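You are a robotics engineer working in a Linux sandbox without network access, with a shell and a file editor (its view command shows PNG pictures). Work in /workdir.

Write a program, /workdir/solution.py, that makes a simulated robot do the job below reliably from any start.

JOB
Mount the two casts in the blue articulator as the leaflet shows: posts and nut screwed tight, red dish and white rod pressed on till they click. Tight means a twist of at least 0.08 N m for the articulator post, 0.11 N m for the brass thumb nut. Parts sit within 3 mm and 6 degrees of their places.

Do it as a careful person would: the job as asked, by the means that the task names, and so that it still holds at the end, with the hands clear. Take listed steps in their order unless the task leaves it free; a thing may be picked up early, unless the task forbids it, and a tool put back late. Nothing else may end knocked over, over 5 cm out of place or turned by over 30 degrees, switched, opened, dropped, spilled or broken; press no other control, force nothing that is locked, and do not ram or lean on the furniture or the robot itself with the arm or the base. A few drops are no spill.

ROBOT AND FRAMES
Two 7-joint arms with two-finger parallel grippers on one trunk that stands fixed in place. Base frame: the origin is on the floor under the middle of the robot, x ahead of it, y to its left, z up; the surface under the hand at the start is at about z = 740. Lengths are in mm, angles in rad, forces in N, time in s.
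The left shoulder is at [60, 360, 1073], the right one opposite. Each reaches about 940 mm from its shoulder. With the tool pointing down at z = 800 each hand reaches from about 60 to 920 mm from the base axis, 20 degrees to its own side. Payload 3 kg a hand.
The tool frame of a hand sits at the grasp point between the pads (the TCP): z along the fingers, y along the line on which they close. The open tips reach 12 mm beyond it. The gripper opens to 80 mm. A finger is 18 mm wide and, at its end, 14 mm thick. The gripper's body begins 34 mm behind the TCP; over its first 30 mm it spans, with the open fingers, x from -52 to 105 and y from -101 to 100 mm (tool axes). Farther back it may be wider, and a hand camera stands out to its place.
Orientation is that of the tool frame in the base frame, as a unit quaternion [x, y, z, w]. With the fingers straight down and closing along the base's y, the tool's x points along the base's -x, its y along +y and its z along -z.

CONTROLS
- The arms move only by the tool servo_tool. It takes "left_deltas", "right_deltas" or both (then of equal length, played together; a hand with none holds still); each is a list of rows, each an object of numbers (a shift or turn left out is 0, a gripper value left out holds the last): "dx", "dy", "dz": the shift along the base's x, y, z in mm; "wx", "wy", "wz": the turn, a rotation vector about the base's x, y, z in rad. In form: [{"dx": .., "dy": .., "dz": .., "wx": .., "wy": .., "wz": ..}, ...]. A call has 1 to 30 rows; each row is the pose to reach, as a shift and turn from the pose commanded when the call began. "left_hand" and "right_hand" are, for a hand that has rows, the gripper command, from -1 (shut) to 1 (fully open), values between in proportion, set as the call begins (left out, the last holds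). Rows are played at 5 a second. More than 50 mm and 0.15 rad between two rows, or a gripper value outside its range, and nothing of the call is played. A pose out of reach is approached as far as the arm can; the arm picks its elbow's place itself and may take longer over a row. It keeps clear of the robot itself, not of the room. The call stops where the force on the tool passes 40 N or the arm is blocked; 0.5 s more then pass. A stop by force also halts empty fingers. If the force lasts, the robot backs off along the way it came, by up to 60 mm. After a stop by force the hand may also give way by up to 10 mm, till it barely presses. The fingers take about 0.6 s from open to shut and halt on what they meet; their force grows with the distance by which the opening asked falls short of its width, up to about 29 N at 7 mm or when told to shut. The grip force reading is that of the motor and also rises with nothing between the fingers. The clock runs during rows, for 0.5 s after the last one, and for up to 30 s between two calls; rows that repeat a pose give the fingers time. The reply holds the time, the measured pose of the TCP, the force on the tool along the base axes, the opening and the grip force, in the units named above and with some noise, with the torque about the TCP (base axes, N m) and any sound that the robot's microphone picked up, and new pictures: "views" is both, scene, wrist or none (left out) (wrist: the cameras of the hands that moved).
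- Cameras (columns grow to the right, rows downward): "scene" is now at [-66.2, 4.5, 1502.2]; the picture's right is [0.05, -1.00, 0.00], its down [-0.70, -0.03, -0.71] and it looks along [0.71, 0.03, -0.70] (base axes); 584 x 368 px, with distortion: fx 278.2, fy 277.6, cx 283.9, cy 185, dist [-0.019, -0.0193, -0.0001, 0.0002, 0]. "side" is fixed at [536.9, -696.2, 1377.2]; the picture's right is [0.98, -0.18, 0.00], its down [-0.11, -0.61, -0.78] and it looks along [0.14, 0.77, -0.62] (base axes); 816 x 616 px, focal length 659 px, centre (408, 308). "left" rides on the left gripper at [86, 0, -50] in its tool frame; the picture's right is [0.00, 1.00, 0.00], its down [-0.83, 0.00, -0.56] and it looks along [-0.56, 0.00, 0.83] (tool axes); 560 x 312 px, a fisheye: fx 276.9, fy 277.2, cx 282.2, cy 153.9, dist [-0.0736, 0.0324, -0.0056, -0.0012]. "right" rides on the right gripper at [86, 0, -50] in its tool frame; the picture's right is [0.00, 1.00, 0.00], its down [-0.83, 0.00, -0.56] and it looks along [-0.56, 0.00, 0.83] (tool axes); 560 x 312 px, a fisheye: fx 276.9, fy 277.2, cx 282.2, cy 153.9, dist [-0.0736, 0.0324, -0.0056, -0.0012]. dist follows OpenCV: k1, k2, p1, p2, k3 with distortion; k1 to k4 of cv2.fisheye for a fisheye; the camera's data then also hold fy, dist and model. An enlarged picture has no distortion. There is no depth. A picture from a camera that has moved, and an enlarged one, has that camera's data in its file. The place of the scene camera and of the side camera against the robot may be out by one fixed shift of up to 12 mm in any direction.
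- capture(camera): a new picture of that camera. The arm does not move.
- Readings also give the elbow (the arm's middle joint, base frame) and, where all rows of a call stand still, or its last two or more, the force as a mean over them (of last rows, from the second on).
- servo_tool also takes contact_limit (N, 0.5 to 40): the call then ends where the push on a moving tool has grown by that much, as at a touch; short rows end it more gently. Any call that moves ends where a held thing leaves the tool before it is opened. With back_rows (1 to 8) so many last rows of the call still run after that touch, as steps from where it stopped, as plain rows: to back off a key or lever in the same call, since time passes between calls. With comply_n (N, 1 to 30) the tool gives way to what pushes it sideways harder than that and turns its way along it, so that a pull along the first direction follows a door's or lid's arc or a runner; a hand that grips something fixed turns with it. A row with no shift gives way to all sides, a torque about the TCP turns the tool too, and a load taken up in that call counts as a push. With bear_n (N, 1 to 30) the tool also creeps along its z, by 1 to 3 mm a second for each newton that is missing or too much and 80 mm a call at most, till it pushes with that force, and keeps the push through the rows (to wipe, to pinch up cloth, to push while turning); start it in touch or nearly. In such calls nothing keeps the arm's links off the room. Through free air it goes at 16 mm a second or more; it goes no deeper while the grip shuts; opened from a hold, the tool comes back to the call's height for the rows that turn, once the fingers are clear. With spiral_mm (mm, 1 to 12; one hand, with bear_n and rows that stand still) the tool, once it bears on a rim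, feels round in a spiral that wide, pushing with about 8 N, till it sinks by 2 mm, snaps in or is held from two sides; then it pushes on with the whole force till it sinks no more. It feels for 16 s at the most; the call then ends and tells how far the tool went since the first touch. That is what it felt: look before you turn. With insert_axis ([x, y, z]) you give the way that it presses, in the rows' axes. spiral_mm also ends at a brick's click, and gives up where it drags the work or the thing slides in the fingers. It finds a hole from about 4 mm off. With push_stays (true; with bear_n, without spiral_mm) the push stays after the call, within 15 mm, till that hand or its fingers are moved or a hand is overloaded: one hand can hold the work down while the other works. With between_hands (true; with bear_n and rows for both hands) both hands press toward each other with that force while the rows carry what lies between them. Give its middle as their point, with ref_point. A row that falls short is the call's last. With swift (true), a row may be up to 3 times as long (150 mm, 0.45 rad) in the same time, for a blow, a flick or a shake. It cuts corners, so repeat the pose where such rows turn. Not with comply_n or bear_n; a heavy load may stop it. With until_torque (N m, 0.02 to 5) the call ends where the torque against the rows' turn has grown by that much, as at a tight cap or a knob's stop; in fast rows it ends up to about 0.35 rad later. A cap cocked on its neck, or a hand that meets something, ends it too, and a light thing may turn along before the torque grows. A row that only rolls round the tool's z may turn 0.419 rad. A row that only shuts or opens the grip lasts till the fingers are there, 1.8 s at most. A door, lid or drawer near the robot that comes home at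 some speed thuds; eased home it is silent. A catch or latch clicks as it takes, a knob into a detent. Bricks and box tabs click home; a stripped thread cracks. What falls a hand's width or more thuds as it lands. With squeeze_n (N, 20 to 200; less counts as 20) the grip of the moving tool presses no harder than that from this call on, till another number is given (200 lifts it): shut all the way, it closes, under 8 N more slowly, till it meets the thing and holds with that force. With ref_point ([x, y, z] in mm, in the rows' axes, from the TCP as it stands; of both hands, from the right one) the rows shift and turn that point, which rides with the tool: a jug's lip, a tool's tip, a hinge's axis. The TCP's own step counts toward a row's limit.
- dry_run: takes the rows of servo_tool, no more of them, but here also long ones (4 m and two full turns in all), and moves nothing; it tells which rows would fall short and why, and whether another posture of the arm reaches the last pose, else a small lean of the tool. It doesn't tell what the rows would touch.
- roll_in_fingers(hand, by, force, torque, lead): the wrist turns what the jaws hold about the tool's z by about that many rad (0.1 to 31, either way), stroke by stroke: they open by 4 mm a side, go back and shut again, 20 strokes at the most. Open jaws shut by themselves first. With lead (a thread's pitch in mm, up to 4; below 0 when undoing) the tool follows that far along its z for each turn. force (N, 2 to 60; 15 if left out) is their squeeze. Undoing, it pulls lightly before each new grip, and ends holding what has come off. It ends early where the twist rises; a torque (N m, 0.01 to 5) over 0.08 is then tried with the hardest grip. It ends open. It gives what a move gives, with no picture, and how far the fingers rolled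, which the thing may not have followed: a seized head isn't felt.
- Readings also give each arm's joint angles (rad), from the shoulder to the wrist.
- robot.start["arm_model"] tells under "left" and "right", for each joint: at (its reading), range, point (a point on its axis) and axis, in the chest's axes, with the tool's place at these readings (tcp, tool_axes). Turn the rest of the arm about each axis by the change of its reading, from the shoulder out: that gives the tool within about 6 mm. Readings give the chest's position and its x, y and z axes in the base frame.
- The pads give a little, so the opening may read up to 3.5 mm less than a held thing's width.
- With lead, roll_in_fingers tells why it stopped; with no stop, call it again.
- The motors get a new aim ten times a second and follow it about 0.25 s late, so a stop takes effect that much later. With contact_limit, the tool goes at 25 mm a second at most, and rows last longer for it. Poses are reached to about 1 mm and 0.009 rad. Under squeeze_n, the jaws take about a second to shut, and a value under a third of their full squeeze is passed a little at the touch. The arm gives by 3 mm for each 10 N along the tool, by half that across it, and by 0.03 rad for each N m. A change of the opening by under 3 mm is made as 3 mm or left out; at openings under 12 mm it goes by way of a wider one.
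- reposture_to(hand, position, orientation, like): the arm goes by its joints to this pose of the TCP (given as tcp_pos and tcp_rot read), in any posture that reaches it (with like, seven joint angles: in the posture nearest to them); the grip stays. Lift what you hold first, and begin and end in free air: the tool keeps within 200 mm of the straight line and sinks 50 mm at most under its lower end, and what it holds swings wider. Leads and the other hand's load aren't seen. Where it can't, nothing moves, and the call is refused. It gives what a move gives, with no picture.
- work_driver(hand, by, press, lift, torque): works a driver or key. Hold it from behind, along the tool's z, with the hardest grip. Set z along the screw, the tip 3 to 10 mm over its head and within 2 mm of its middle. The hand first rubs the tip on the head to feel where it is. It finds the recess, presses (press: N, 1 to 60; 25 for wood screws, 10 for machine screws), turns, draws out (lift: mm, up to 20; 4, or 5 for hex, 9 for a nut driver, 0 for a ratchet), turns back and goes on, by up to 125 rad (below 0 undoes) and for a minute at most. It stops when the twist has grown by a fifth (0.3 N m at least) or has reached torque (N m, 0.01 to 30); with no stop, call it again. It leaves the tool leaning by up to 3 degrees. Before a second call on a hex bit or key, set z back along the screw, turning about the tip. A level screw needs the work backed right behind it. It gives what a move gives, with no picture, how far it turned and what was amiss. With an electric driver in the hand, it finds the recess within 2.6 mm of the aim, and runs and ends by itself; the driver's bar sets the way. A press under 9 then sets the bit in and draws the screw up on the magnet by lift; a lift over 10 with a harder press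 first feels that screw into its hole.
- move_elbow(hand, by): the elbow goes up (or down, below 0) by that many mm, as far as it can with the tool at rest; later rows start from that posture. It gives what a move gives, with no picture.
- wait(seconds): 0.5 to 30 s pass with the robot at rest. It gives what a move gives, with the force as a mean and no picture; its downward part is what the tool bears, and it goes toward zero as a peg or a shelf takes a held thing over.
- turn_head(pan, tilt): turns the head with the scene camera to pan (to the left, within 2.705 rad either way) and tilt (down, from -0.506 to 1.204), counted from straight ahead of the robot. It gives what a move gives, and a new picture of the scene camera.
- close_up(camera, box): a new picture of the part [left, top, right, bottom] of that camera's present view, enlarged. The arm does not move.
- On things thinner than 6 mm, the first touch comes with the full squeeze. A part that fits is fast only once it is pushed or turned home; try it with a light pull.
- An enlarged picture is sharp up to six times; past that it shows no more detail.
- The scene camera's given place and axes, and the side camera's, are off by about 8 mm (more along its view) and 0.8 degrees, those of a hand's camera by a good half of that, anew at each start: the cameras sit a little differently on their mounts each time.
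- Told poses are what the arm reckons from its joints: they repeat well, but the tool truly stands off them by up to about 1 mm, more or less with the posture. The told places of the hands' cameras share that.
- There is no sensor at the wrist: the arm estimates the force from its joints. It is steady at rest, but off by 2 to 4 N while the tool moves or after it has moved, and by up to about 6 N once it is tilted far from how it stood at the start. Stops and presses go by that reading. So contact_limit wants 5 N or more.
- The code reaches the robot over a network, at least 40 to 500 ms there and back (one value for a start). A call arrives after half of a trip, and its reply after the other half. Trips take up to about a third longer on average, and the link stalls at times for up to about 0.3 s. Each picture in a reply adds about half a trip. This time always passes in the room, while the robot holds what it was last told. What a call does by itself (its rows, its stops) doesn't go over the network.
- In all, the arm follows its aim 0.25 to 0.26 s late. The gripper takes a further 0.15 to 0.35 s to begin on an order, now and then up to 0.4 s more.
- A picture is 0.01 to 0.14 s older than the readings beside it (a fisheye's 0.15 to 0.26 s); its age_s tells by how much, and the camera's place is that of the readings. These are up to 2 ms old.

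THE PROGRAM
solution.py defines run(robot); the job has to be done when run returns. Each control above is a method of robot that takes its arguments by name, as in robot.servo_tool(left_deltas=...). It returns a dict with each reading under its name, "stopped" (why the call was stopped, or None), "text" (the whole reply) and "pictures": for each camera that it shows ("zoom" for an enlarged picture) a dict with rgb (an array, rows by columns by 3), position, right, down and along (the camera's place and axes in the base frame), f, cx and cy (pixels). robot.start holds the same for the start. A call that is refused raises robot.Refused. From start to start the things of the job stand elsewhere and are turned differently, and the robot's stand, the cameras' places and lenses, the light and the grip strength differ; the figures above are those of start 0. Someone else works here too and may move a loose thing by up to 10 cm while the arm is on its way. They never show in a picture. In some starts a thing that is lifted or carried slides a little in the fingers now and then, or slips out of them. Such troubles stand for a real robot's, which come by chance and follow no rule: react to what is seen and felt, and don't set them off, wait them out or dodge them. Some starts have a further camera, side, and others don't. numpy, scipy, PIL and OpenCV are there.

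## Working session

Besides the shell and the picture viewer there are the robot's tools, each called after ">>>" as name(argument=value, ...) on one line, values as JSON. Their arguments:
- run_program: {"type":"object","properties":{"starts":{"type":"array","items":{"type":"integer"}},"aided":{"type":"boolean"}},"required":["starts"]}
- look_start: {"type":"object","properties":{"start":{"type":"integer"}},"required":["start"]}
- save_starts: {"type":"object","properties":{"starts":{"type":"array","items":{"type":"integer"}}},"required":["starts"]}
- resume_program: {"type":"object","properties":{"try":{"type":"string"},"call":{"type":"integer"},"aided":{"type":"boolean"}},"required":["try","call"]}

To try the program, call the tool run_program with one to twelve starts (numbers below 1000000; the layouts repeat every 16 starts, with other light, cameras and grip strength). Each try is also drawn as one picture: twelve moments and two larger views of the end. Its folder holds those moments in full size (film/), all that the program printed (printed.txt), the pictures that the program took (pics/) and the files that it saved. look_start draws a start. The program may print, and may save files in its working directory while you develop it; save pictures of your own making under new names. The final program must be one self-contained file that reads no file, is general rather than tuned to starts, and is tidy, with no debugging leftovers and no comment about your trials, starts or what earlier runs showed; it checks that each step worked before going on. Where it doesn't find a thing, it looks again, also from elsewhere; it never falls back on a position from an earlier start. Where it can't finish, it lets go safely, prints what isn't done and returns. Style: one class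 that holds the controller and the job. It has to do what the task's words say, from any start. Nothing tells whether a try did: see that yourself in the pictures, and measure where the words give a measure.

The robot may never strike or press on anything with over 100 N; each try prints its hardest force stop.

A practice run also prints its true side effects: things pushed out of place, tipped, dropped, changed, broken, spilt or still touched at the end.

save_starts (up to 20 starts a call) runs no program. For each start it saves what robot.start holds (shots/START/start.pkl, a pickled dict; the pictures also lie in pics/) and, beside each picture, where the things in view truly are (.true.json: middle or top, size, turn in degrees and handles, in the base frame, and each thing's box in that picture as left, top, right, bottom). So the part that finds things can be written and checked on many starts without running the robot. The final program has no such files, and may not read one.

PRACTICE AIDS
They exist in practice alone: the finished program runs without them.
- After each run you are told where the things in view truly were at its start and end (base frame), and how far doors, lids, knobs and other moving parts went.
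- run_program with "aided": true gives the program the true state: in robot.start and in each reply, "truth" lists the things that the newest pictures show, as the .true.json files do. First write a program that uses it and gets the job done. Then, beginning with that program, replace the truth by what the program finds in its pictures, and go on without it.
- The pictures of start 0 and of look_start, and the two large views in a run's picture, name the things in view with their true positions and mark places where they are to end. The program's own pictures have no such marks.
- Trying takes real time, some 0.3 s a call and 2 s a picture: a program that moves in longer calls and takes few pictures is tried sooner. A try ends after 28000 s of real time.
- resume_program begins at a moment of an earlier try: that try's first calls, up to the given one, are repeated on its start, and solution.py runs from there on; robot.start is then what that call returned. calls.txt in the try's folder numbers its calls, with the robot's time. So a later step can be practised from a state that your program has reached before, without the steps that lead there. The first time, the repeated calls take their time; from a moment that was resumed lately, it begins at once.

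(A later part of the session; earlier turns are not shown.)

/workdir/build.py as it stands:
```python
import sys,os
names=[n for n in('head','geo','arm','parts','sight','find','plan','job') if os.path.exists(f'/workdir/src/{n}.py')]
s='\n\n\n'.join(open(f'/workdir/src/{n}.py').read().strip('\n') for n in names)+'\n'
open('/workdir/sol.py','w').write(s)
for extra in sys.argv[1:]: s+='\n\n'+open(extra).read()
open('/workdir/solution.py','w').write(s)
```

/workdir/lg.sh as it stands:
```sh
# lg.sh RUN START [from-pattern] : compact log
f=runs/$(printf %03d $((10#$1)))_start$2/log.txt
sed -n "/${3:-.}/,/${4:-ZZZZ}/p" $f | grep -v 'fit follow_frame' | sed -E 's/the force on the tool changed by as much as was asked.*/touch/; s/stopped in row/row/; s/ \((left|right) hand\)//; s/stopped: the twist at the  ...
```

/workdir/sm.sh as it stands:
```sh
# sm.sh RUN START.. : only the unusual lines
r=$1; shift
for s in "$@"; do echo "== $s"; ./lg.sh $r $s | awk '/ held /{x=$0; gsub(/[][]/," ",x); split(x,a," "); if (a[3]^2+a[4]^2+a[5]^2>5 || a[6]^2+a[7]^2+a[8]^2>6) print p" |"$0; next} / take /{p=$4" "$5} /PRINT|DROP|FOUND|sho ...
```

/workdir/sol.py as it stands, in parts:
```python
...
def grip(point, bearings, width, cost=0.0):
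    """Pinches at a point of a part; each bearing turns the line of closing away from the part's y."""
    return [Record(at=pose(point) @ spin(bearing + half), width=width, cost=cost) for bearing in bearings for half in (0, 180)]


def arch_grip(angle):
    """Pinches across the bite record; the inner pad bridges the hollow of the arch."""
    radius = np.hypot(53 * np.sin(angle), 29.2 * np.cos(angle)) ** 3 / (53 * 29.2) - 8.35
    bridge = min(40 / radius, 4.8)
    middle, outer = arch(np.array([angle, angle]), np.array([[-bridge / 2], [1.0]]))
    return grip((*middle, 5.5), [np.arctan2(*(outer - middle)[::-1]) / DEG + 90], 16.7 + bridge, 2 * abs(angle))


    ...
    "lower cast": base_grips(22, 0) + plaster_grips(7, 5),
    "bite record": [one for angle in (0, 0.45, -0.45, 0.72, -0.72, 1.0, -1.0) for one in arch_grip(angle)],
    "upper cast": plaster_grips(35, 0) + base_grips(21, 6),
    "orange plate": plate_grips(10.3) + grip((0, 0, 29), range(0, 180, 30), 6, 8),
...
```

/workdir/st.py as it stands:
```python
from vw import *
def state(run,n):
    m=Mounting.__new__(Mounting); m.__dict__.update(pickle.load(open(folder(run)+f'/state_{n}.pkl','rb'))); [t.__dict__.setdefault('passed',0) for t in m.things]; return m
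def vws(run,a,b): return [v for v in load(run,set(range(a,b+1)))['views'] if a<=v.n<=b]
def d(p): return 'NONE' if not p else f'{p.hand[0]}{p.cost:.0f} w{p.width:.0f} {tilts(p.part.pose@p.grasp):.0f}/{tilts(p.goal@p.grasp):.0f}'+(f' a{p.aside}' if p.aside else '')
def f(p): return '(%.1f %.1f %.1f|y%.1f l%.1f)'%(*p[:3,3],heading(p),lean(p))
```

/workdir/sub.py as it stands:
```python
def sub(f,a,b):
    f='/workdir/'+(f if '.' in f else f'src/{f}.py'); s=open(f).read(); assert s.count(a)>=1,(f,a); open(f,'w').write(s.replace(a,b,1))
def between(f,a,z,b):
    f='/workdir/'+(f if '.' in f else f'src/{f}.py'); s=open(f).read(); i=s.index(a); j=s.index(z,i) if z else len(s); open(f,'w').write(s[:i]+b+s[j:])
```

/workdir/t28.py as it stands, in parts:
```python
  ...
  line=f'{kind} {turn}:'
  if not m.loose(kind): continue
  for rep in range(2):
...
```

```bash
cd /workdir && sed -n '/^def grip/,/^GRIPS/p' src/parts.py; grep -n "def arch" -A8 src/parts.py | head -40
```

```text
def grip(point, bearings, width, cost=0.0):
    """Pinches at a point of a part; each bearing turns the line of closing away from the part's y."""
    return [Record(at=pose(point) @ spin(bearing + half), width=width, cost=cost) for bearing in bearings for half in (0, 180)]


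def arch_grip(angle):
    """Pinches across the bite record; the inner pad bridges the hollow of the arch."""
    radius = np.hypot(53 * np.sin(angle), 29.2 * np.cos(angle)) ** 3 / (53 * 29.2) - 8.35
    bridge = min(40 / radius, 4.8)
    middle, outer = arch(np.array([angle, angle]), np.array([[-bridge / 2], [1.0]]))
    return grip((*middle, 5.5), [np.arctan2(*(outer - middle)[::-1]) / DEG + 90], 16.7 + bridge, 2 * abs(angle))


def end_grip(length, cost):
    """Pinches a round part by its two ends."""
    return [Record(at=pose((0, 0, length / 2), (way * 90 * DEG, 0, 0)), width=length, cost=cost) for way in (-1, 1)]


def plate_grips(z):
    """Pinches a square plate by two sides, in their middle or toward one end, or by two corners."""
    ends = [grip((x, 0, z + 2.4), [0], 52, 4) + grip((0, x, z + 2.4), [90], 52, 4) for x in (-12, 12)]
    corners = grip((0, 0, z), [45, 135], 65.3, 5) + grip((0, 0, z), [32, 58, 122, 148], 64.1, 8)
    return grip((0, 0, z), [0, 90], 52) + sum(ends, []) + corners


def plaster_grips(z, cost):
    return grip((0, 0, z), [0], 52.4, cost) + grip((0, 0, z), [90], 48.4, cost + 0.3) + grip((0, 0, z), [45, 135], 56.5, cost + 5)


def base_grips(z, cost):
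    """Pinches the base of a cast, mostly between a facet and the corner across from it."""
    slanted = [grip((x, y * side, z), [bearing * side], width, cost + 5)
               for x, y, bearing, width in ((-1.6, -9, 65.3, 61), (8.9, 0, 20.6, 64.6)) for side in (-1, 1)]
    return grip((-2.5, 0, z), [90], 57, cost) + grip((6.7, 0, z), [0], 67, cost + 4) + sum(slanted, [])


AROUND = range(0, 180, 15)
GRIPS = {
18:def arch(angles, offset):
19-    normal = unit(np.c_[-np.cos(angles) / 53, np.sin(angles) / 29.2])
20-    return np.c_[27.9 - 53 * np.cos(angles), 29.2 * np.sin(angles)] + normal * offset
21-
22-
23-def band(sweep, *sections):
24-    """A solid along the dental arch from (outer offset, inner offset, height) sections."""
25-    angles = np.linspace(sweep, -sweep, 14)
26-    return np.array([level(np.r_[arch(angles, a), arch(angles[::-1], b)], z) for a, b, z in sections])
--
105:def arch_grip(angle):
106-    """Pinches across the bite record; the inner pad bridges the hollow of the arch."""
107-    radius = np.hypot(53 * np.sin(angle), 29.2 * np.cos(angle)) ** 3 / (53 * 29.2) - 8.35
108-    bridge = min(40 / radius, 4.8)
109-    middle, outer = arch(np.array([angle, angle]), np.array([[-bridge / 2], [1.0]]))
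110-    return grip((*middle, 5.5), [np.arctan2(*(outer - middle)[::-1]) / DEG + 90], 16.7 + bridge, 2 * abs(angle))
111-
112-
113-def end_grip(length, cost):
```

```bash
cd /workdir && cat > e.py <<'E'
from sub import *
sub('parts','for one in arch_grip(angle)],','for one in arch_grip(angle)]\n                   + grip((3, 0, 5), [0], 71, 9),')
E
python e.py && python build.py dev.py && sed -i "s/^  if not m.loose(kind): continue/  if not m.loose(kind) or sys.argv[4:] and kind not in sys.argv[4:]: continue/" t28.py && timeout 500 python t28.py 17:8 47 1 "bite record"
```

```text
bite record 180: | [717. -39.] lift NONE 24s | [649. 313.] hand l30 w71 0/83 14s
```

>>> resume_program(try="017_start8", call=182, aided=true)

```text
start 8: the program ran to its end; ended at 1275 s after 240 calls; force stops 0; side effects: none; picture: runs/019_start8/film.png
truly, at the start (base frame, mm): blue articulator frame middle [733.0, 70.0, 755.0], turned -88.0 degrees; black mounting plate middle [652.0, 223.0, 754.0], turned -90.0 degrees; yellow lower cast middle [652.0, 310.0, 769.0], turned -90.0 degrees; purple bite record middle [649.0, 403.0, 753.0], turned -90.0 degrees; green upper cast middle [815.0, 407.0, 764.0], turned -90.0 degrees; orange mounting plate middle [750.0, 307.0, 765.0], turned -90.0 degrees; blue articulator bow middle [701.0, -210.0, 765.0], turned -90.0 degrees; guide pin middle [728.0, -103.0, 819.0], turned -90.0 degrees; articulator post middle [700.0, -55.0, 800.0], turned -90.0 degrees; articulator post middle [762.0, -55.0, 800.0], turned -90.0 degrees; red guide dish middle [750.0, 223.0, 754.0], turned -90.0 degrees; brass thumb nut middle [597.0, -38.0, 751.0], turned 82.0 degrees; white rest rod middle [681.0, -99.0, 755.0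], turned -136.0 degrees; address label middle [659.0, -380.0, 815.0], turned -90.0 degrees; grey cast board middle [700.0, 315.0, 744.0], turned -90.0 degrees; label feeder middle [691.0, -380.0, 777.0], turned -90.0 degrees
truly, at the end (base frame, mm): blue articulator frame middle [693.0, 68.0, 755.0], turned -88.0 degrees; black mounting plate middle [700.0, 69.0, 764.0], turned -88.0 degrees; yellow lower cast middle [696.0, 69.0, 787.0], turned -88.0 degrees; purple bite record middle [688.0, 69.0, 810.0], turned -89.0 degrees; green upper cast middle [696.0, 69.0, 833.0], turned -90.0 degrees; orange mounting plate middle [699.0, 68.0, 867.0], turned -91.0 degrees; blue articulator bow middle [694.0, 68.0, 868.0], turned -89.0 degrees; guide pin middle [625.0, 68.0, 839.0], turned -93.0 degrees; articulator post middle [761.0, 126.0, 810.0], turned -88.0 degrees; articulator post middle [765.0, 16.0, 810.0], turned -88.0 degrees; red guide dish middle [625.0, 66.0, 764.0], turned -89.0 degrees; brass thumb nut middle [699.0, 68.0, 880.0], turned 43.0 degrees; white rest rod middle [747.0, 69.0, 895.0], turned 113.0 degrees; folded teal t-shirt middle [694.0, 582.0, 792.0], turned -90.0 degrees; address label middle [659.0, -380.0, 815.0], turned -90.0 degrees; folded teal t-shirt middle [695.0, 583.0, 771.0], turned -89.0 degrees
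  1275 PRINT The casts are mounted.
```

```bash
cd /workdir && N=45 ./sm.sh 19 8; ./lg.sh 19 8 | grep CHECK | cut -c1-120
```

```text
== 8
 563 FOUND (612.8 174.6 784.0|y33.2 l179.6) mid [612. 172. 763.] [[612.0, 173.0, 761.0]]
 563 #8 hand_over lower cast lower cast
bite record | 705 #56 servo {} [659.3 378. 794.6] F [-1. 1. -2.] w 0.0 | row 6: the held thing left the tool
 709 PRINT bite record: the bite record slipped out of the fingers
 727 FOUND (667.7 394.9 748.0|y-6.6 l0.0) mid [657. 396. 753.] [[657.0, 396.0, 753.0]]
bite record | 761 held [ 3. -0.7 2.2] [-0.1 -3.3 1.2]
bow right | 892 held [1.2 0.5 2.8] [0.1 3.8 0.4]
 1275 PRINT The casts are mounted.
 678 CHECK lower cast (1.1 0.3 0.2|y0.1 l0.2) nominal (1.3 0.2 0.2|y0.1 l0.2)
 691 CHECK lower cast (0.9 0.1 0.0|y0.2 l0.2) nominal (1.0 0.0 0.0|y0.2 l0.2)
 736 CHECK lower cast (1.2 0.4 0.3|y0.3 l0.2) nominal (1.4 0.3 0.3|y0.3 l0.2)
 772 CHECK bite record (0.1 0.0 0.2|y0.3 l0.3) nominal (0.7 0.1 0.2|y0.5 l0.3)
 811 CHECK upper cast (-1.4 -0.2 0.2|y0.7 l1.5) nominal (-1.1 -0.1 0.2|y0.9 l1.5)
 850 CHECK orange plate (0.4 0.2 0.3|y-0.1 l0.3) nominal (-0.2 0.1 0.3|y0.4 l0.3)
 862 CHECK orange plate (0.2 0.1 -0.3|y-0.2 l0.4) nominal (-0.4 0.1 -0.3|y0.3 l0.4)
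 906 CHECK bow (0.5 -1.1 0.2|y-0.2 l0.4) nominal (-0.0 -1.0 0.2|y0.2 l0.4)
 920 CHECK bow (0.6 -1.1 0.2|y0.0 l0.3) nominal (0.0 -1.0 0.2|y0.4 l0.3)
 957 CHECK nut (-0.4 0.4 5.4|y0.0 l1.1) nominal (-0.7 -0.8 5.4|y-0.1 l1.1)
 1151 CHECK nut (-0.4 0.0 0.2|y-0.0 l0.7) nominal (-0.3 0.4 0.2|y-1.7 l0.7)
 1212 CHECK white rod (-0.1 0.1 0.9|y0.0 l0.3) nominal (0.8 -1.5 0.9|y-1.4 l0.3)
 1224 CHECK bow (0.9 0.2 0.3|y-2.2 l0.9) nominal (0.4 0.3 0.3|y-1.8 l0.9)
 1271 CHECK guide pin (-0.5 -1.1 0.9|y-0.0 l0.9) nominal (0.0 0.5 0.9|y-1.3 l0.9)
```

>>> run_program(starts=[16,17,18,19,20,21,22,23,28,29,30,31])

```text
start 16: the simulator could not run this start; take another

start 17: the program ran to its end; ended at 1571 s after 428 calls; force stops 0; side effects: none; picture: runs/020_start17/film.png
truly, at the start (base frame, mm): blue articulator frame middle [800.0, 130.0, 755.0], turned -90.0 degrees; black mounting plate middle [702.0, 273.0, 754.0], turned -90.0 degrees; yellow lower cast middle [702.0, 360.0, 769.0], turned -90.0 degrees; purple bite record middle [682.0, 448.0, 753.0], turned 154.0 degrees; green upper cast middle [802.0, 453.0, 769.0], turned -90.0 degrees; orange mounting plate middle [800.0, 357.0, 765.0], turned -90.0 degrees; blue articulator bow middle [750.0, -160.0, 765.0], turned -90.0 degrees; guide pin middle [778.0, -53.0, 819.0], turned -90.0 degrees; articulator post middle [750.0, -5.0, 800.0], turned -90.0 degrees; articulator post middle [812.0, -5.0, 800.0], turned -90.0 degrees; red guide dish middle [800.0, 273.0, 754.0], turned -90.0 degrees; brass thumb nut middle [705.0, 21.0, 755.0], turned 47.0 degrees; white rest rod middle [679.0, -48.0, 755.0], turned -126.0 degrees; address label middle [709.0, -330.0, 815.0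], turned -90.0 degrees; label feeder middle [741.0, -330.0, 777.0], turned -90.0 degrees; wooden parts board middle [750.0, -105.0, 765.0], turned -90.0 degrees
truly, at the end (base frame, mm): blue articulator frame middle [680.0, 130.0, 755.0], turned -90.0 degrees; black mounting plate middle [686.0, 130.0, 764.0], turned -91.0 degrees; yellow lower cast middle [683.0, 131.0, 787.0], turned -91.0 degrees; purple bite record middle [675.0, 131.0, 810.0], turned -92.0 degrees; green upper cast middle [683.0, 130.0, 833.0], turned -92.0 degrees; orange mounting plate middle [686.0, 131.0, 867.0], turned -93.0 degrees; blue articulator bow middle [681.0, 131.0, 868.0], turned -91.0 degrees; guide pin middle [777.0, -53.0, 819.0], turned -90.0 degrees; articulator post middle [751.0, 185.0, 811.0], turned -88.0 degrees; articulator post middle [750.0, 75.0, 810.0], turned -90.0 degrees; red guide dish middle [612.0, 131.0, 765.0], turned -91.0 degrees; brass thumb nut middle [686.0, 131.0, 880.0], turned -50.0 degrees; white rest rod middle [729.0, 321.0, 755.0], turned 1.0 degrees; folded teal t-shirt middle [744.0, 632.0, 792.0], turned -90.0 degrees; address label middle [709.0, -330.0, 815.0], turned -90.0 degrees; folded teal t-shirt middle [745.0, 633.0, 771.0], turned -89.0 degrees
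  1571 PRINT Not done: white rod, guide pin

start 18: the program ran to its end; ended at 1607 s after 476 calls; force stops 0; side effects: none; picture: runs/020_start18/film.png
truly, at the start (base frame, mm): blue articulator frame middle [750.0, -20.0, 755.0], turned -90.0 degrees; black mounting plate middle [652.0, 123.0, 754.0], turned -90.0 degrees; yellow lower cast middle [609.0, 201.0, 769.0], turned -103.0 degrees; purple bite record middle [622.0, 304.0, 753.0], turned 125.0 degrees; green upper cast middle [809.0, 282.0, 767.0], turned -158.0 degrees; orange mounting plate middle [750.0, 207.0, 765.0], turned -90.0 degrees; blue articulator bow middle [700.0, -310.0, 765.0], turned -90.0 degrees; guide pin middle [728.0, -203.0, 819.0], turned -90.0 degrees; articulator post middle [700.0, -155.0, 800.0], turned -90.0 degrees; articulator post middle [762.0, -155.0, 800.0], turned -90.0 degrees; red guide dish middle [750.0, 123.0, 754.0], turned -90.0 degrees; brass thumb nut middle [647.0, -119.0, 752.0], turned 21.0 degrees; white rest rod middle [645.0, -220.0, 770.0], turned -90.0 degrees; grey cast board middle [700.0, 215.0, 744.0], turned -90.0 degrees; address label middle [659.0, -480.0, 815.0], turned -90.0 degrees; folded teal t-shirt middle [694.0, 482.0, 792.0], turned -90.0 degrees
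truly, at the end (base frame, mm): blue articulator frame middle [677.0, -18.0, 755.0], turned -91.0 degrees; black mounting plate middle [683.0, -18.0, 764.0], turned -91.0 degrees; yellow lower cast middle [680.0, -17.0, 787.0], turned -91.0 degrees; purple bite record middle [672.0, -17.0, 810.0], turned -92.0 degrees; green upper cast middle [681.0, -17.0, 833.0], turned -93.0 degrees; orange mounting plate middle [683.0, -17.0, 867.0], turned -94.0 degrees; blue articulator bow middle [678.0, -17.0, 868.0], turned -92.0 degrees; guide pin middle [609.0, -14.0, 839.0], turned -95.0 degrees; articulator post middle [747.0, 36.0, 811.0], turned -61.0 degrees; articulator post middle [746.0, -74.0, 810.0], turned -60.0 degrees; red guide dish middle [609.0, -17.0, 764.0], turned -95.0 degrees; brass thumb nut middle [683.0, -17.0, 880.0], turned -8.0 degrees; white rest rod middle [731.0, -19.0, 895.0], turned -96.0 degrees; address label middle [659.0, -480.0, 815.0], turned -90.0 degrees; folded teal t-shirt middle [694.0, 482.0, 792.0], turned -90.0 degrees; label feeder middle [691.0, -480.0, 777.0], turned -90.0 degrees
  1606 PRINT The casts are mounted.

start 19: the simulator could not run this start; take another

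start 20: the program ran to its end; ended at 637 s after 187 calls; force stops 0; side effects: none; picture: runs/020_start20/film.png
truly, at the start (base frame, mm): blue articulator frame middle [737.0, -74.0, 755.0], turned -88.0 degrees; black mounting plate middle [652.0, 73.0, 754.0], turned -90.0 degrees; yellow lower cast middle [652.0, 160.0, 769.0], turned -90.0 degrees; purple bite record middle [642.0, 262.0, 753.0], turned -2.0 degrees; green upper cast middle [748.0, 243.0, 769.0], turned 89.0 degrees; orange mounting plate middle [750.0, 157.0, 765.0], turned -90.0 degrees; blue articulator bow middle [715.0, -377.0, 765.0], turned -92.0 degrees; guide pin middle [730.0, -254.0, 819.0], turned -90.0 degrees; articulator post middle [702.0, -204.0, 800.0], turned -90.0 degrees; articulator post middle [764.0, -204.0, 800.0], turned -90.0 degrees; red guide dish middle [813.0, 270.0, 746.0], turned 66.0 degrees; brass thumb nut middle [612.0, -229.0, 755.0], turned 156.0 degrees; white rest rod middle [664.0, -246.0, 755.0], turned -55.0 degrees; grey cast board middle [700.0, 165.0, 744.0], turned -90.0 degrees; wooden parts board middle [702.0, -304.0, 765.0], turned -90.0 degrees; address label middle [659.0, -530.0, 815.0], turned -90.0 degrees
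truly, at the end (base frame, mm): blue articulator frame middle [628.0, -77.0, 755.0], turned -88.0 degrees; black mounting plate middle [634.0, -76.0, 765.0], turned -88.0 degrees; yellow lower cast middle [653.0, 161.0, 769.0], turned -90.0 degrees; purple bite record middle [642.0, 262.0, 753.0], turned -2.0 degrees; green upper cast middle [714.0, 82.0, 769.0], turned -45.0 degrees; orange mounting plate middle [591.0, 157.0, 755.0], turned 98.0 degrees; blue articulator bow middle [715.0, -377.0, 765.0], turned -92.0 degrees; guide pin middle [730.0, -254.0, 819.0], turned -90.0 degrees; articulator post middle [700.0, -129.0, 811.0], turned -85.0 degrees; articulator post middle [695.0, -19.0, 811.0], turned -81.0 degrees; red guide dish middle [813.0, 270.0, 746.0], turned 66.0 degrees; brass thumb nut middle [612.0, -229.0, 755.0], turned 156.0 degrees; white rest rod middle [664.0, -246.0, 755.0], turned -55.0 degrees; address label middle [659.0, -530.0, 815.0], turned -90.0 degrees; label feeder middle [691.0, -530.0, 777.0], turned -90.0 degrees; folded teal t-shirt middle [694.0, 432.0, 792.0], turned -90.0 degrees
   637 PRINT Not done: red dish, lower cast, bite record, up

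start 21: the simulator could not run this start; take another

start 22: the program ran to its end; ended at 849 s after 257 calls; force stops 0; side effects: none; picture: runs/020_start22/film.png
truly, at the start (base frame, mm): blue articulator frame middle [750.0, 80.0, 755.0], turned -90.0 degrees; black mounting plate middle [652.0, 223.0, 754.0], turned -90.0 degrees; yellow lower cast middle [652.0, 310.0, 769.0], turned -90.0 degrees; purple bite record middle [649.0, 403.0, 753.0], turned -90.0 degrees; green upper cast middle [752.0, 403.0, 769.0], turned -90.0 degrees; orange mounting plate middle [750.0, 307.0, 765.0], turned -90.0 degrees; blue articulator bow middle [692.0, -198.0, 765.0], turned -94.0 degrees; guide pin middle [726.0, -93.0, 819.0], turned -94.0 degrees; articulator post middle [701.0, -43.0, 800.0], turned -94.0 degrees; articulator post middle [763.0, -47.0, 800.0], turned -94.0 degrees; red guide dish middle [815.0, 371.0, 746.0], turned -104.0 degrees; brass thumb nut middle [616.0, -60.0, 755.0], turned -117.0 degrees; white rest rod middle [684.0, -88.0, 755.0], turned -139.0 degrees; grey cast board middle [700.0, 315.0, 744.0], turned -90.0 degrees; address label middle [659.0, -380.0, 815.0], turned -90.0 degrees; wooden parts board middle [695.0, -143.0, 765.0], turned -94.0 degrees
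truly, at the end (base frame, mm): blue articulator frame middle [703.0, 80.0, 755.0], turned -90.0 degrees; black mounting plate middle [710.0, 80.0, 764.0], turned -90.0 degrees; yellow lower cast middle [708.0, 80.0, 787.0], turned -90.0 degrees; purple bite record middle [649.0, 403.0, 753.0], turned -90.0 degrees; green upper cast middle [570.0, 33.0, 761.0], turned -90.0 degrees; orange mounting plate middle [570.0, 141.0, 757.0], turned -90.0 degrees; blue articulator bow middle [692.0, -198.0, 765.0], turned -94.0 degrees; guide pin middle [726.0, -93.0, 819.0], turned -94.0 degrees; articulator post middle [773.0, 135.0, 811.0], turned -91.0 degrees; articulator post middle [774.0, 25.0, 811.0], turned -90.0 degrees; red guide dish middle [635.0, 80.0, 765.0], turned -74.0 degrees; brass thumb nut middle [616.0, -60.0, 755.0], turned -117.0 degrees; white rest rod middle [684.0, -88.0, 755.0], turned -139.0 degrees; folded teal t-shirt middle [694.0, 582.0, 792.0], turned -90.0 degrees; address label middle [659.0, -380.0, 815.0], turned -90.0 degrees; folded teal t-shirt middle [695.0, 583.0, 771.0], turned -89.0 degrees
   849 PRINT Not done: bite record, upper cast, orange plate

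start 23: the program ran to its end; ended at 1761 s after 468 calls; force stops 0; side effects: none; picture: runs/020_start23/film.png
truly, at the start (base frame, mm): blue articulator frame middle [785.0, -31.0, 755.0], turned -91.0 degrees; black mounting plate middle [669.0, 122.0, 754.0], turned 20.0 degrees; yellow lower cast middle [702.0, 210.0, 769.0], turned -90.0 degrees; purple bite record middle [699.0, 303.0, 753.0], turned -90.0 degrees; green upper cast middle [802.0, 303.0, 769.0], turned -90.0 degrees; orange mounting plate middle [800.0, 207.0, 765.0], turned -90.0 degrees; blue articulator bow middle [750.0, -310.0, 765.0], turned -90.0 degrees; guide pin middle [778.0, -203.0, 819.0], turned -90.0 degrees; articulator post middle [750.0, -155.0, 800.0], turned -90.0 degrees; articulator post middle [812.0, -155.0, 800.0], turned -90.0 degrees; red guide dish middle [800.0, 123.0, 754.0], turned -90.0 degrees; brass thumb nut middle [666.0, -150.0, 755.0], turned 127.0 degrees; white rest rod middle [733.0, -209.0, 755.0], turned -78.0 degrees; grey cast board middle [750.0, 215.0, 744.0], turned -90.0 degrees; folded teal t-shirt middle [744.0, 482.0, 792.0], turned -90.0 degrees; folded teal t-shirt middle [745.0, 483.0, 771.0], turned -89.0 degrees
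truly, at the end (base frame, mm): blue articulator frame middle [675.0, -29.0, 755.0], turned -91.0 degrees; black mounting plate middle [681.0, -29.0, 764.0], turned 89.0 degrees; yellow lower cast middle [679.0, -29.0, 787.0], turned -91.0 degrees; purple bite record middle [670.0, -28.0, 810.0], turned -91.0 degrees; green upper cast middle [679.0, -28.0, 833.0], turned -93.0 degrees; orange mounting plate middle [681.0, -29.0, 867.0], turned -93.0 degrees; blue articulator bow middle [676.0, -28.0, 868.0], turned -91.0 degrees; guide pin middle [608.0, -28.0, 839.0], turned -88.0 degrees; articulator post middle [746.0, 25.0, 811.0], turned -59.0 degrees; articulator post middle [745.0, -85.0, 810.0], turned -91.0 degrees; red guide dish middle [607.0, -28.0, 764.0], turned -61.0 degrees; brass thumb nut middle [681.0, -29.0, 880.0], turned 40.0 degrees; white rest rod middle [730.0, -29.0, 895.0], turned 79.0 degrees; address label middle [709.0, -480.0, 815.0], turned -90.0 degrees; folded teal t-shirt middle [744.0, 482.0, 792.0], turned -90.0 degrees; label feeder middle [741.0, -480.0, 777.0], turned -90.0 degrees
  1761 PRINT The casts are mounted.

start 28: the program ran to its end; ended at 1056 s after 308 calls; force stops 0; side effects: none; picture: runs/020_start28/film.png
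truly, at the start (base frame, mm): blue articulator frame middle [740.0, 22.0, 755.0], turned -86.0 degrees; black mounting plate middle [652.0, 173.0, 754.0], turned -90.0 degrees; yellow lower cast middle [652.0, 260.0, 769.0], turned -90.0 degrees; purple bite record middle [650.0, 367.0, 753.0], turned -7.0 degrees; green upper cast middle [752.0, 353.0, 769.0], turned -90.0 degrees; orange mounting plate middle [750.0, 257.0, 765.0], turned -90.0 degrees; blue articulator bow middle [701.0, -260.0, 765.0], turned -90.0 degrees; guide pin middle [728.0, -153.0, 819.0], turned -90.0 degrees; articulator post middle [700.0, -105.0, 800.0], turned -90.0 degrees; articulator post middle [762.0, -105.0, 800.0], turned -90.0 degrees; red guide dish middle [816.0, 370.0, 746.0], turned -15.0 degrees; brass thumb nut middle [598.0, -81.0, 752.0], turned -72.0 degrees; white rest rod middle [645.0, -170.0, 770.0], turned -90.0 degrees; address label middle [659.0, -430.0, 815.0], turned -90.0 degrees; wooden parts board middle [700.0, -205.0, 765.0], turned -90.0 degrees; label feeder middle [691.0, -430.0, 777.0], turned -90.0 degrees
truly, at the end (base frame, mm): blue articulator frame middle [690.0, 20.0, 755.0], turned -86.0 degrees; black mounting plate middle [697.0, 20.0, 765.0], turned -86.0 degrees; yellow lower cast middle [652.0, 260.0, 769.0], turned -90.0 degrees; purple bite record middle [650.0, 367.0, 753.0], turned -7.0 degrees; green upper cast middle [571.0, 94.0, 761.0], turned -90.0 degrees; orange mounting plate middle [750.0, 257.0, 765.0], turned -90.0 degrees; blue articulator bow middle [701.0, -260.0, 765.0], turned -90.0 degrees; guide pin middle [728.0, -153.0, 819.0], turned -90.0 degrees; articulator post middle [756.0, 80.0, 811.0], turned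 -80.0 degrees; articulator post middle [764.0, -30.0, 811.0], turned 7.0 degrees; red guide dish middle [816.0, 370.0, 746.0], turned -15.0 degrees; brass thumb nut middle [598.0, -81.0, 752.0], turned -72.0 degrees; white rest rod middle [645.0, -170.0, 770.0], turned -90.0 degrees; address label middle [659.0, -430.0, 815.0], turned -90.0 degrees; folded teal t-shirt middle [694.0, 532.0, 792.0], turned -90.0 degrees; folded teal t-shirt middle [695.0, 533.0, 771.0], turned -89.0 degrees
  1056 PRINT Not done: red dish, lower cast, bite record, up

start 29: the simulator could not run this start; take another

start 30: the simulator could not run this start; take another

start 31: the program ran to its end; ended at 1300 s after 392 calls; force stops 0; side effects: none; picture: runs/020_start31/film.png
truly, at the start (base frame, mm): blue articulator frame middle [750.0, 80.0, 755.0], turned -90.0 degrees; black mounting plate middle [639.0, 217.0, 754.0], turned -88.0 degrees; yellow lower cast middle [637.0, 304.0, 769.0], turned -88.0 degrees; purple bite record middle [608.0, 387.0, 753.0], turned 149.0 degrees; green upper cast middle [736.0, 387.0, 769.0], turned -158.0 degrees; orange mounting plate middle [734.0, 303.0, 765.0], turned -88.0 degrees; blue articulator bow middle [700.0, -210.0, 765.0], turned -90.0 degrees; guide pin middle [728.0, -103.0, 819.0], turned -90.0 degrees; articulator post middle [700.0, -55.0, 800.0], turned -90.0 degrees; articulator post middle [762.0, -55.0, 800.0], turned -90.0 degrees; red guide dish middle [737.0, 219.0, 754.0], turned -88.0 degrees; brass thumb nut middle [656.0, -39.0, 755.0], turned -138.0 degrees; white rest rod middle [672.0, -104.0, 755.0], turned 113.0 degrees; address label middle [659.0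, -380.0, 815.0], turned -90.0 degrees; label feeder middle [691.0, -380.0, 777.0], turned -90.0 degrees; grey cast board middle [684.0, 310.0, 744.0], turned -88.0 degrees
truly, at the end (base frame, mm): blue articulator frame middle [651.0, 81.0, 755.0], turned -90.0 degrees; black mounting plate middle [657.0, 81.0, 764.0], turned -91.0 degrees; yellow lower cast middle [654.0, 81.0, 787.0], turned -91.0 degrees; purple bite record middle [646.0, 81.0, 810.0], turned -92.0 degrees; green upper cast middle [654.0, 81.0, 833.0], turned -93.0 degrees; orange mounting plate middle [657.0, 82.0, 867.0], turned -93.0 degrees; blue articulator bow middle [652.0, 82.0, 868.0], turned -91.0 degrees; guide pin middle [584.0, 84.0, 839.0], turned -93.0 degrees; articulator post middle [722.0, 136.0, 810.0], turned -90.0 degrees; articulator post middle [721.0, 26.0, 810.0], turned -90.0 degrees; red guide dish middle [583.0, 81.0, 764.0], turned -89.0 degrees; brass thumb nut middle [657.0, 82.0, 880.0], turned -166.0 degrees; white rest rod middle [706.0, 81.0, 895.0], turned 79.0 degrees; folded teal t-shirt middle [694.0, 582.0, 792.0], turned -90.0 degrees; address label middle [659.0, -380.0, 815.0], turned -90.0 degrees; folded teal t-shirt middle [695.0, 583.0, 771.0], turned -89.0 degrees
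  1300 PRINT The casts are mounted.
```

```bash
cd /workdir; ls -d runs/020*; ls runs/020_start16 runs/020_start19 2>&1 | head -20; N=28 ./sm.sh 20 17 20 22 28
```

```text
runs/020_start16
runs/020_start17
runs/020_start18
runs/020_start19
runs/020_start20
runs/020_start21
runs/020_start22
runs/020_start23
runs/020_start28
runs/020_start29
runs/020_start30
runs/020_start31
runs/020_start16:
log.txt
pics
printed.txt
solution.py

runs/020_start19:
log.txt
pics
printed.txt
solution.py
== 17
 823 #274 hand_over nut nut
 823 #274 relay guide pin
 823 #274 shove nut
 868 PRINT nut: a part had to be moved first
 882 FOUND (677.4 12.2 748.0|y0.0 l0.0) mid [677. 12. 755.] []
 1152 #323 hand_over white rod rod
 1152 #323 relay rod
 1198 PRINT white rod: the rod isn't where it was
 1216 FOUND (730.1 -24.5 755.1|y-43.9 l90.0) mid [714. -9. 755.] []
 1216 #335 hand_over white rod rod
 1216 #335 relay rod
 1290 PRINT white rod: a part had to be moved first
 1314 PRINT white rod: found no way to take it
 1314 #360 hand_over white rod rod
 1314 #360 relay rod
 1394 PRINT white rod: a part had to be moved first
 1412 PRINT white rod: found no way to take it
 1412 #386 hand_over white rod rod
 1412 #386 relay rod
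 1477 PRINT white rod: a part had to be moved first
 1500 PRINT white rod: found no way to take it
 1500 #411 hand_over white rod rod
 1500 #411 relay rod
 1566 PRINT white rod: a part had to be moved first
 1571 PRINT Not done: white rod, guide pin
== 20
 479 #153 hand_over red dish dish
 479 #153 shove dish
 479 #153 relay upper cast
 541 PRINT red dish: a part had to be moved first
 541 #168 hand_over red dish dish
 541 #168 shove dish
 541 #168 relay orange plate
orange plate | 579 #178 servo {} [616.8 81.3 814.7] F [2. 0. 0.] w 0.0 | row 11: the held thing left the tool
 584 PRINT red dish: the orange plate slipped out of the fingers
 596 FOUND (579.6 157.6 768.5|y-10.3 l141.4) mid [590. 158. 755.] []
 596 #185 hand_over red dish dish
 596 #185 shove dish
 596 PRINT red dish: found no way to take it
 596 #185 hand_over red dish dish
 596 #185 shove dish
 596 PRINT red dish: found no way to take it
 596 #185 hand_over red dish dish
 596 #185 shove dish
 596 PRINT red dish: found no way to take it
 596 #185 hand_over red dish dish
 596 #185 shove dish
 596 PRINT red dish: found no way to take it
 596 #185 hand_over red dish dish
 596 #185 shove dish
 596 PRINT red dish: found no way to take it
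 596 #185 hand_over red dish dish
 596 #185 shove dish
 596 PRINT red dish: found no way to take it
== 22
 437 #127 hand_over black plate black plate
 437 #127 relay lower cast
 492 PRINT black plate: a part had to be moved first
 578 PRINT red dish: the fingers didn't get hold of the dish
 690 #226 hand_over bite record bite record
 690 #226 shove bite record
 690 #226 relay upper cast
 760 PRINT bite record: a part had to be moved first
 760 #241 hand_over bite record bite record
 760 #241 shove bite record
 760 #241 relay orange plate
 814 PRINT bite record: a part had to be moved first
 814 #256 hand_over bite record bite record
 814 #256 shove bite record
 814 PRINT bite record: found no way to take it
 814 #256 hand_over bite record bite record
 814 #256 shove bite record
 814 PRINT bite record: found no way to take it
 814 #256 hand_over bite record bite record
 814 #256 shove bite record
 814 PRINT bite record: found no way to take it
 814 #256 hand_over bite record bite record
 814 #256 shove bite record
 814 PRINT bite record: found no way to take it
 814 #256 hand_over bite record bite record
 814 #256 shove bite record
 814 PRINT bite record: found no way to take it
 814 #256 hand_over bite record bite record
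== 28
 449 #131 hand_over black plate black plate
 449 #131 shove black plate
 503 PRINT black plate: a part had to be moved first
 515 FOUND (653.5 172.9 748.6|y-179.8 l0.6) mid [654. 173. 755.] []
 515 #144 hand_over black plate black plate
 515 #144 shove black plate
 564 PRINT black plate: a part had to be moved first
 577 FOUND (654.3 172.0 748.5|y-180.0 l0.6) mid [654. 172. 755.] []
 577 #156 hand_over black plate black plate
 577 #156 shove black plate
 626 PRINT black plate: a part had to be moved first
 639 FOUND (652.6 172.7 748.5|y-179.8 l0.7) mid [653. 173. 755.] []
 639 #168 hand_over black plate black plate
 639 #168 shove black plate
 688 PRINT black plate: a part had to be moved first
 700 FOUND (656.6 171.1 748.1|y-179.6 l0.6) mid [657. 171. 755.] []
 798 PRINT red dish: the fingers didn't get hold of the dish
 908 #252 hand_over red dish dish
 908 #252 relay upper cast
 953 PRINT red dish: a part had to be moved first
 984 PRINT red dish: the fingers didn't get hold of the dish
 1056 PRINT Not done: red dish, lower cast, bite record, upper cast, orange plate, bow, nut, white rod, guide pin
```

```bash
cd /workdir && for s in 16 19 21 29 30; do echo "== $s"; tail -2 runs/020_start$s/log.txt | cut -c1-160; cat runs/020_start$s/printed.txt | head -3; done; for s in 22 28; do grep -A1 take_stock runs/020_start$s/log.txt | tail -1 | cut -c1-700; ls runs/020_start$s | grep state | tr '\n' ' '; done; cat top.py | head -30
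```

```text
== 16
     0 #2 survey 
    65 #47 take_stock  
== 19
     0 #2 survey 
== 21
     0 #2 survey 
    68 #47 take_stock  
== 29
     0 #2 survey 
    66 #47 take_stock  
== 30
     0 #2 survey 
    63 #47 take_stock  
    59 frame(750.5 81.5 740.0|y0.1 l0.0) bow(698.6 -197.2 748.0|y-3.5 l0.0) orange plate(750.7 308.9 748.2|y-179.8 l0.3) bite record(660.9 404.9 748.7|y0.1 l0.8) dish(815.5 373.1 740.0|y0.0 l0.0) lower cast(655.5 311.5 748.5|y0.0 l0.7) upper cast(756.0 405.1 748.9|y0.2 l0.6) black plate(652.7 224.9 747.8|y0.0 l0.8) nut(616.9 -58.4 748.0|y0.0 l0.0) post(764.2 -46.0 748.0|y0.0 l0.0) post(702.1 -42.2 748.0|y0.0 l0.0) guide pin(727.2 -91.7 748.6|y-3.5 l0.4) rod(698.8 -103.1 754.5|y-48.8 l89.6) parts board(696.0 -141.9 738.5|y-3.4 l0.3)
state_127.pkl state_145.pkl state_171.pkl state_180.pkl state_206.pkl state_226.pkl state_241.pkl state_256.pkl state_47.pkl state_95.pkl     63 frame(738.5 23.0 740.0|y4.0 l0.0) bow(705.0 -259.1 748.0|y-0.0 l0.0) orange plate(749.8 257.3 748.0|y-179.9 l0.2) bite record(650.8 378.3 748.4|y82.6 l1.1) dish(814.4 370.5 740.0|y0.0 l0.0) lower cast(654.8 260.5 748.2|y-0.3 l0.2) upper cast(754.7 353.6 748.6|y0.2 l0.5) black plate(651.6 173.7 748.4|y179.9 l0.4) nut(602.6 -79.7 748.2|y1.5 l44.8) post(761.1 -104.6 748.0|y0.0 l0.0) post(699.2 -104.9 748.0|y0.0 l0.0) guide pin(727.2 -152.2 748.6|y5.1 l0.1) rod(644.0 -169.6 748.0|y0.0 l0.0) parts board(699.2 -204.0 739.0|y-0.0 l0.3)
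state_131.pkl state_138.pkl state_150.pkl state_162.pkl state_174.pkl state_204.pkl state_213.pkl state_226.pkl state_239.pkl state_252.pkl state_267.pkl state_281.pkl state_294.pkl state_47.pkl state_95.pkl from data import *
COL={1:(170,170,170),2:(20,20,20),3:(255,255,255),4:(30,70,160),5:(200,30,30),6:(240,140,40),7:(220,210,120),8:(130,190,150),9:(140,60,180),10:(150,120,40),11:(200,170,110),12:(130,145,160)}
def top(things,cl,centre,half=220,k=1.5,tools=()):
    n=int(2*half*k); im=np.full((n,n,3),(170,120,70),np.uint8); P=[];C=[]
    f=lambda p:np.rint(np.c_[half-(p[:,1]-centre[1]),half-(p[:,0]-centre[0])]*k).astype(int)
    for u in f(cl): cv2.circle(im,tuple(u),3,(0,150,150),-1)
    for t in things: m=MODELS[t.kind]; P.append(carry(t.pose,m.skin)); C.append(paint_at(m,m.skin))
    P=np.concatenate(P); C=np.concatenate(C); o=np.argsort(P[:,2])
    for u,c,z in zip(f(P[o]),C[o],P[o,2]): cv2.circle(im,tuple(u),4 if c>10 else 2,COL[c],-1)
    for T,w in tools:
        for b in hand_boxes(w)[[0,3,6,9,10]]:
            b=b.copy(); b[0,2]=b[1,2]-30; cv2.polylines(im,[cv2.convexHull(f(carry(T,b[CORNERS,np.arange(3)])))],True,(255,0,255))
    return Image.fromarray(im)
```

```bash
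cd /workdir && sed -n '1,/def bare_table/p' src/find.py; for s in 17 18 20 23 31; do grep -A1 take_stock runs/020_start$s/log.txt | tail -1 | grep -o "cast board([^)]*)"; done; cat vw.py | head -30
```

```text
# ---------------------------------------------------------------- finding things

GRID = 2.0


def tint_picture(view, colours):
    """Two channels: how well each pixel matches one of the colours, and whether it sees past the hand."""
    if colours not in view.cache:
        clear = np.ones(view.rgb.shape[:2], np.float32)
        for model, where in own_hand(view):
            pixels, local = project(view, carry(where, model.skin))
            cv2.fillConvexPoly(clear, cv2.convexHull(pixels[local[:, 2] > 10].astype(np.int32)), 0)
        rgb = smoothed(view) * view.lens.gain.astype(np.float32)
        view.cache[colours] = np.dstack([np.max([likeness(rgb, c) for c in colours], axis=0) * clear, clear])
    return view.cache[colours]


def plan_views(views, colours, height, area):
    """Each view's tint picture as it falls on a level plane; rows run along y and columns along x."""
    corner, size = area[0], np.ceil((area[1] - area[0]) / GRID).astype(int)
    plane = np.array([[GRID, 0, corner[0]], [0, GRID, corner[1]], [0, 0, height], [0, 0, 1]])
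    maps = []
    for view in views:
        lens = np.array([[view.f, 0, view.centre[0]], [0, view.f, view.centre[1]], [0, 0, 1]])
        maps.append(cv2.warpPerspective(tint_picture(view, colours), lens @ inv(eye_pose(view))[:3] @ plane,
                                        tuple(map(int, size)), flags=cv2.INTER_LINEAR | cv2.WARP_INVERSE_MAP))
    return np.array(maps)


def square(middle, half):
    return np.array([middle[:2] - half, middle[:2] + half])


def stencil(points):
    """A filter that rewards the outline of the points being filled, and its surroundings being empty."""
    half = int(np.linalg.norm(points, axis=1).max() / GRID) + 7
    inside = np.zeros((2 * half + 1,) * 2, np.uint8)
    cells = np.rint(points / GRID).astype(int) + half
    inside[cells[:, 1], cells[:, 0]] = 1
    inside = cv2.morphologyEx(inside, cv2.MORPH_CLOSE, np.ones((3, 3), np.uint8))
    distance = cv2.distanceTransform(1 - inside, cv2.DIST_L2, 3)
    around = (distance > 2) & (distance <= 6)
    return (inside / inside.sum() - 0.7 * around / around.sum()).astype(np.float32)


def rests(kind, unusual):
    """How a part may lie, as (turn, height of its lowest point over the table)."""
    if kind == "frame" or kind in BOARDS:
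        return [] if unusual else [(np.eye(4), 0.0)]
    if not unusual:
        return [(pitch(tilt), 6.0) for tilt in ((0, 90) if kind in SLENDER else (0,))]
    tilts = (20, 45, 70, 110, 180) if kind in SLENDER else (8, 25, 50, 180) if kind == "bow" else (20, 42, 65, 90, 145, 180)
    return [(pitch(tilt) @ spin(way), 2.0) for tilt in tilts
            for way in range(0, 1 if tilt == 180 else PERIOD[kind] or 1, 90 if tilt > 60 else 45)]


def guesses(kind, views, area, unusual, floors):
    """For each way in which a part may lie, its rough poses in an area and at some heights over the table,
    from its colours alone; the likeliest first."""
    model = MODELS[kind]
    colours = tuple(np.unique(paint_at(model, model.tinted)))

    @cache
    def tint_map(height):
        tint, cover = np.moveaxis(plan_views(views, colours, height, area).sum(0), -1, 0)
        return tint / np.maximum(cover, 1.2)

    for rest, height in rests(kind, unusual):
        rest = pose((0, 0, TABLE + height - carry(rest, model.skin)[:, 2].min())) @ rest
        points = carry(rest, model.tinted)
        middle = points.mean(0)
        period = PERIOD[kind] if lean(rest) % 180 < 1 else 360
        turns = int(np.ceil(period * DEG * model.radius / (24 if unusual else 16))) if period else 1
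        found = []
        for yaw in np.arange(turns) * period / turns:
            turned = spin(yaw) @ pose(-middle * (1, 1, 0))
            shape = stencil(carry(turned, points)[:, :2])
            matches = np.array([cv2.filter2D(tint_map(4 * round((middle[2] + floor) / 4)), -1, shape, borderType=cv2.BORDER_CONSTANT)
                                for floor in floors])
            match = matches.max(0)
            for _ in range(max(4, 20 // turns)):
                _, best, _, cell = cv2.minMaxLoc(match)
                if best > 0.12:
                    floor = floors[matches[:, cell[1], cell[0]].argmax()]
                    found.append((best, pose(np.r_[area[0] + np.array(cell) * GRID, floor]) @ turned @ rest))
                cv2.circle(match, cell, 12, 0, -1)
        yield [guess for _, guess in sorted(found, key=lambda one: -one[0])]


def views_of(views, point, most):
    """The views that show a point best."""
    def merit(view):
        pixel, local = project(view, point)
        return local[2] / view.f * (1 + (np.abs(pixel - view.centre).max() / view.centre[0]) ** 4)
    return sorted([view for view in views if in_picture(view, project(view, point)[0], 5)] or views, key=merit)[:most]


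def tints(model, where, view, scenery):
    """How well the picture has a model's colours: at the samples of its skin that are in sight, and just outside it."""
    eye = carry(inv(where), eye_pose(view)[:3, 3])
    others = [(m, inv(p) @ where) for m, p in blockers(view, scenery, carry(where, model.middle), model.radius)]
    skin = model.tinted[::len(model.tinted) // 400 + 1]
    skin = skin[~shadowed(model, skin + unit(eye - skin), eye)]
    for other, into in others:
        skin = skin[~shadowed(other, carry(into, skin), carry(into, eye))]
    index, outline, _ = visible_edges(model, eye, others, 2)
    index = index[outline & (model.colour[index] > STEEL)]
    rim = model.place[index] + 4 * model.outward[index]
    free = ~shadowed(model, rim, eye) & ~shadowed(model, rim + 300 * unit(rim - eye), eye)
    for points, colour in ((skin, paint_at(model, skin)), (rim[free], model.colour[index[free]])):
        pixels = project(view, carry(where, points))[0]
        shown = in_picture(view, pixels)
        yield likeness(sample(view, pixels[shown, None])[:, 0], colour[shown]) if shown.any() else np.zeros(0)


def agreement(model, where, views, scenery):
    """From 0 to 1: how much of a model's visible skin has its colour, and how little of its surroundings have."""
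    inside, outside = (np.concatenate([np.zeros(5), *each]).mean()
                       for each in zip(*(tints(model, where, view, scenery) for view in views)))
    return np.sqrt(inside) * (1 - 0.6 * outside)


def judged(kind, start, views, scenery, reaches, leeway, most=4, every=1):
    """A part fitted to the views, with its score by edges and colours together."""
    model = MODELS[kind]
    views = views_of(views, carry(start, model.middle), most)
    where, edges = fit(model, start, views, scenery, reaches, leeway, every=every)
    odds = 0.8 if lean(where) > 120 else 1.0
    return Record(pose=where, edges=edges, score=odds * edges * agreement(model, where, views, scenery))


def best_fit(kind, starts, views, scenery):
    """Fits many rough poses coarsely and ever fewer of them finely. Returns the best, or None."""
    flat = kind == "frame" or kind in BOARDS
    stages = (((10, 6), 3, 3, 8), ((5, 3), 3, 2, 3), ((3, 2, 1.5), 4, 1, 1))
    fits = []
    for reaches, most, every, keep in stages:
        leeway = leeway_of(6, 1, 0.2, 10) if flat else leeway_of(6, 4, 6, 10)
        fits = sorted((judged(kind, start, views, scenery, reaches, leeway, most, every) for start in starts),
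                      key=lambda one: -one.score)[:keep]
        starts = [one.pose for one in fits]
    return fits[0] if fits else None


def find(kind, views, area, scenery, unusual=False, floors=(0,)):
    """The best pose of a part in an area, away from the things already known there, or None."""
    middle = MODELS[kind].middle
    known = [(carry(where, model.middle), (model.high - model.low)[:2].min() / 2) for model, where in scenery
             if model is MODELS[kind] or min(floors) == 0 and kind not in BOARDS]
    starts = []
    for group in guesses(kind, views, area, unusual, floors):
        places = []
        for guess in group:
            place = carry(guess, middle)
            taken = any(norm((place - other)[:2]) < size < 40 for other, size in known)
            if not taken and len(places) < (8 if unusual else 26) and sum(norm(place - p) < 30 for p in places) < 18:
                starts.append(guess)
                places.append(place)
    return best_fit(kind, starts, views, scenery)


def find_any_way(kind, views, area, scenery, floors=(0,), enough=0.28):
    """Like find, but unless a usual way of lying fits well enough it also tries the part tilted and toppled."""
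    middle = MODELS[kind].middle
    usual = likeliest([find(kind, views, area, scenery, False, floors)])
    if usual.score > enough and abs(wrap(lean(usual.pose), 90)) < 4 or kind == "frame" or kind in BOARDS:
        return usual
    if usual.score > 0.25:
        area = square(carry(usual.pose, middle), MODELS[kind].radius + 30)
    other = likeliest([find(kind, views, area, scenery, True, floors)])
    best = other if other.score > 1.05 * usual.score else usual
    for _ in range(2):
        if 0.05 < best.score < 0.42:
            turns = [best.pose[:3, 2] * yaw * DEG for yaw in range(0, PERIOD[kind], 15)]
            turns += [spin(way)[:3, 0] * tilt * DEG for way in range(0, 360, 60) for tilt in (18, 40)]
            starts = [nudge(best.pose, np.r_[0, 0, 0, turn], carry(best.pose, middle)) for turn in turns]
            other = best_fit(kind, starts, views, scenery)
            if other.score < 1.05 * best.score:
                break
            best = other
    return best


def likeliest(fits):
    return max(filter(None, fits), key=lambda one: one.score, default=Record(score=0.0, pose=np.eye(4)))


def bare_table(views, area):
cast board(749.1 366.1 738.4|y-0.0 l0.1)
cast board(699.6 215.0 738.5|y-180.0 l0.3)
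cast board(699.5 164.7 737.9|y-0.1 l0.2)
cast board(749.2 214.9 738.5|y-0.0 l0.2)
cast board(684.1 311.4 738.7|y1.5 l0.3)
# python vw.py RUN n1 n2 ... | a-b   : montage of a run's views (call numbers) with the fits drawn
from data import *
from PIL import ImageDraw
import re
def folder(run): return glob.glob(f'/workdir/runs/{run}*')[0] if ':' not in run else '/workdir/runs/%03d_start%d'%tuple(map(int,run.split(':')))
def load(run,want=None):
    D=pickle.load(open(folder(run)+'/views.pkl','rb'))
    for v,f in zip(D['views'][::-1],sorted(glob.glob(folder(run)+'/pics/*_zoom.png'),key=lambda f:-int(f.split('/')[-1].split('_')[0]))):
        if v.rgb is None and (want is None or v.n in want): v.rgb=np.array(Image.open(f).convert('RGB'))
    return D
if __name__=='__main__':
    want=set(); plain='-p' in sys.argv; 
    for a in sys.argv[2:]:
        if a=='-p': continue
        x=list(map(int,a.split('-'))); want|=set(range(x[0],x[-1]+1))
    ims=[]; D=load(sys.argv[1],want)
    for v in D['views']:
        if v.n in want:
            im=draw(v,[] if plain else getattr(v,'drawn',{}).items()); ImageDraw.Draw(im).text((4,4),str(v.n),fill=(255,255,0)); ims.append(im)
    n=len(ims); cols=n if n<=3 else 2 if n==4 else 3 if n<=9 else 4
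    mont('/workdir/m.png',ims,cols,min(1,1300/560/cols)); print(n)
```

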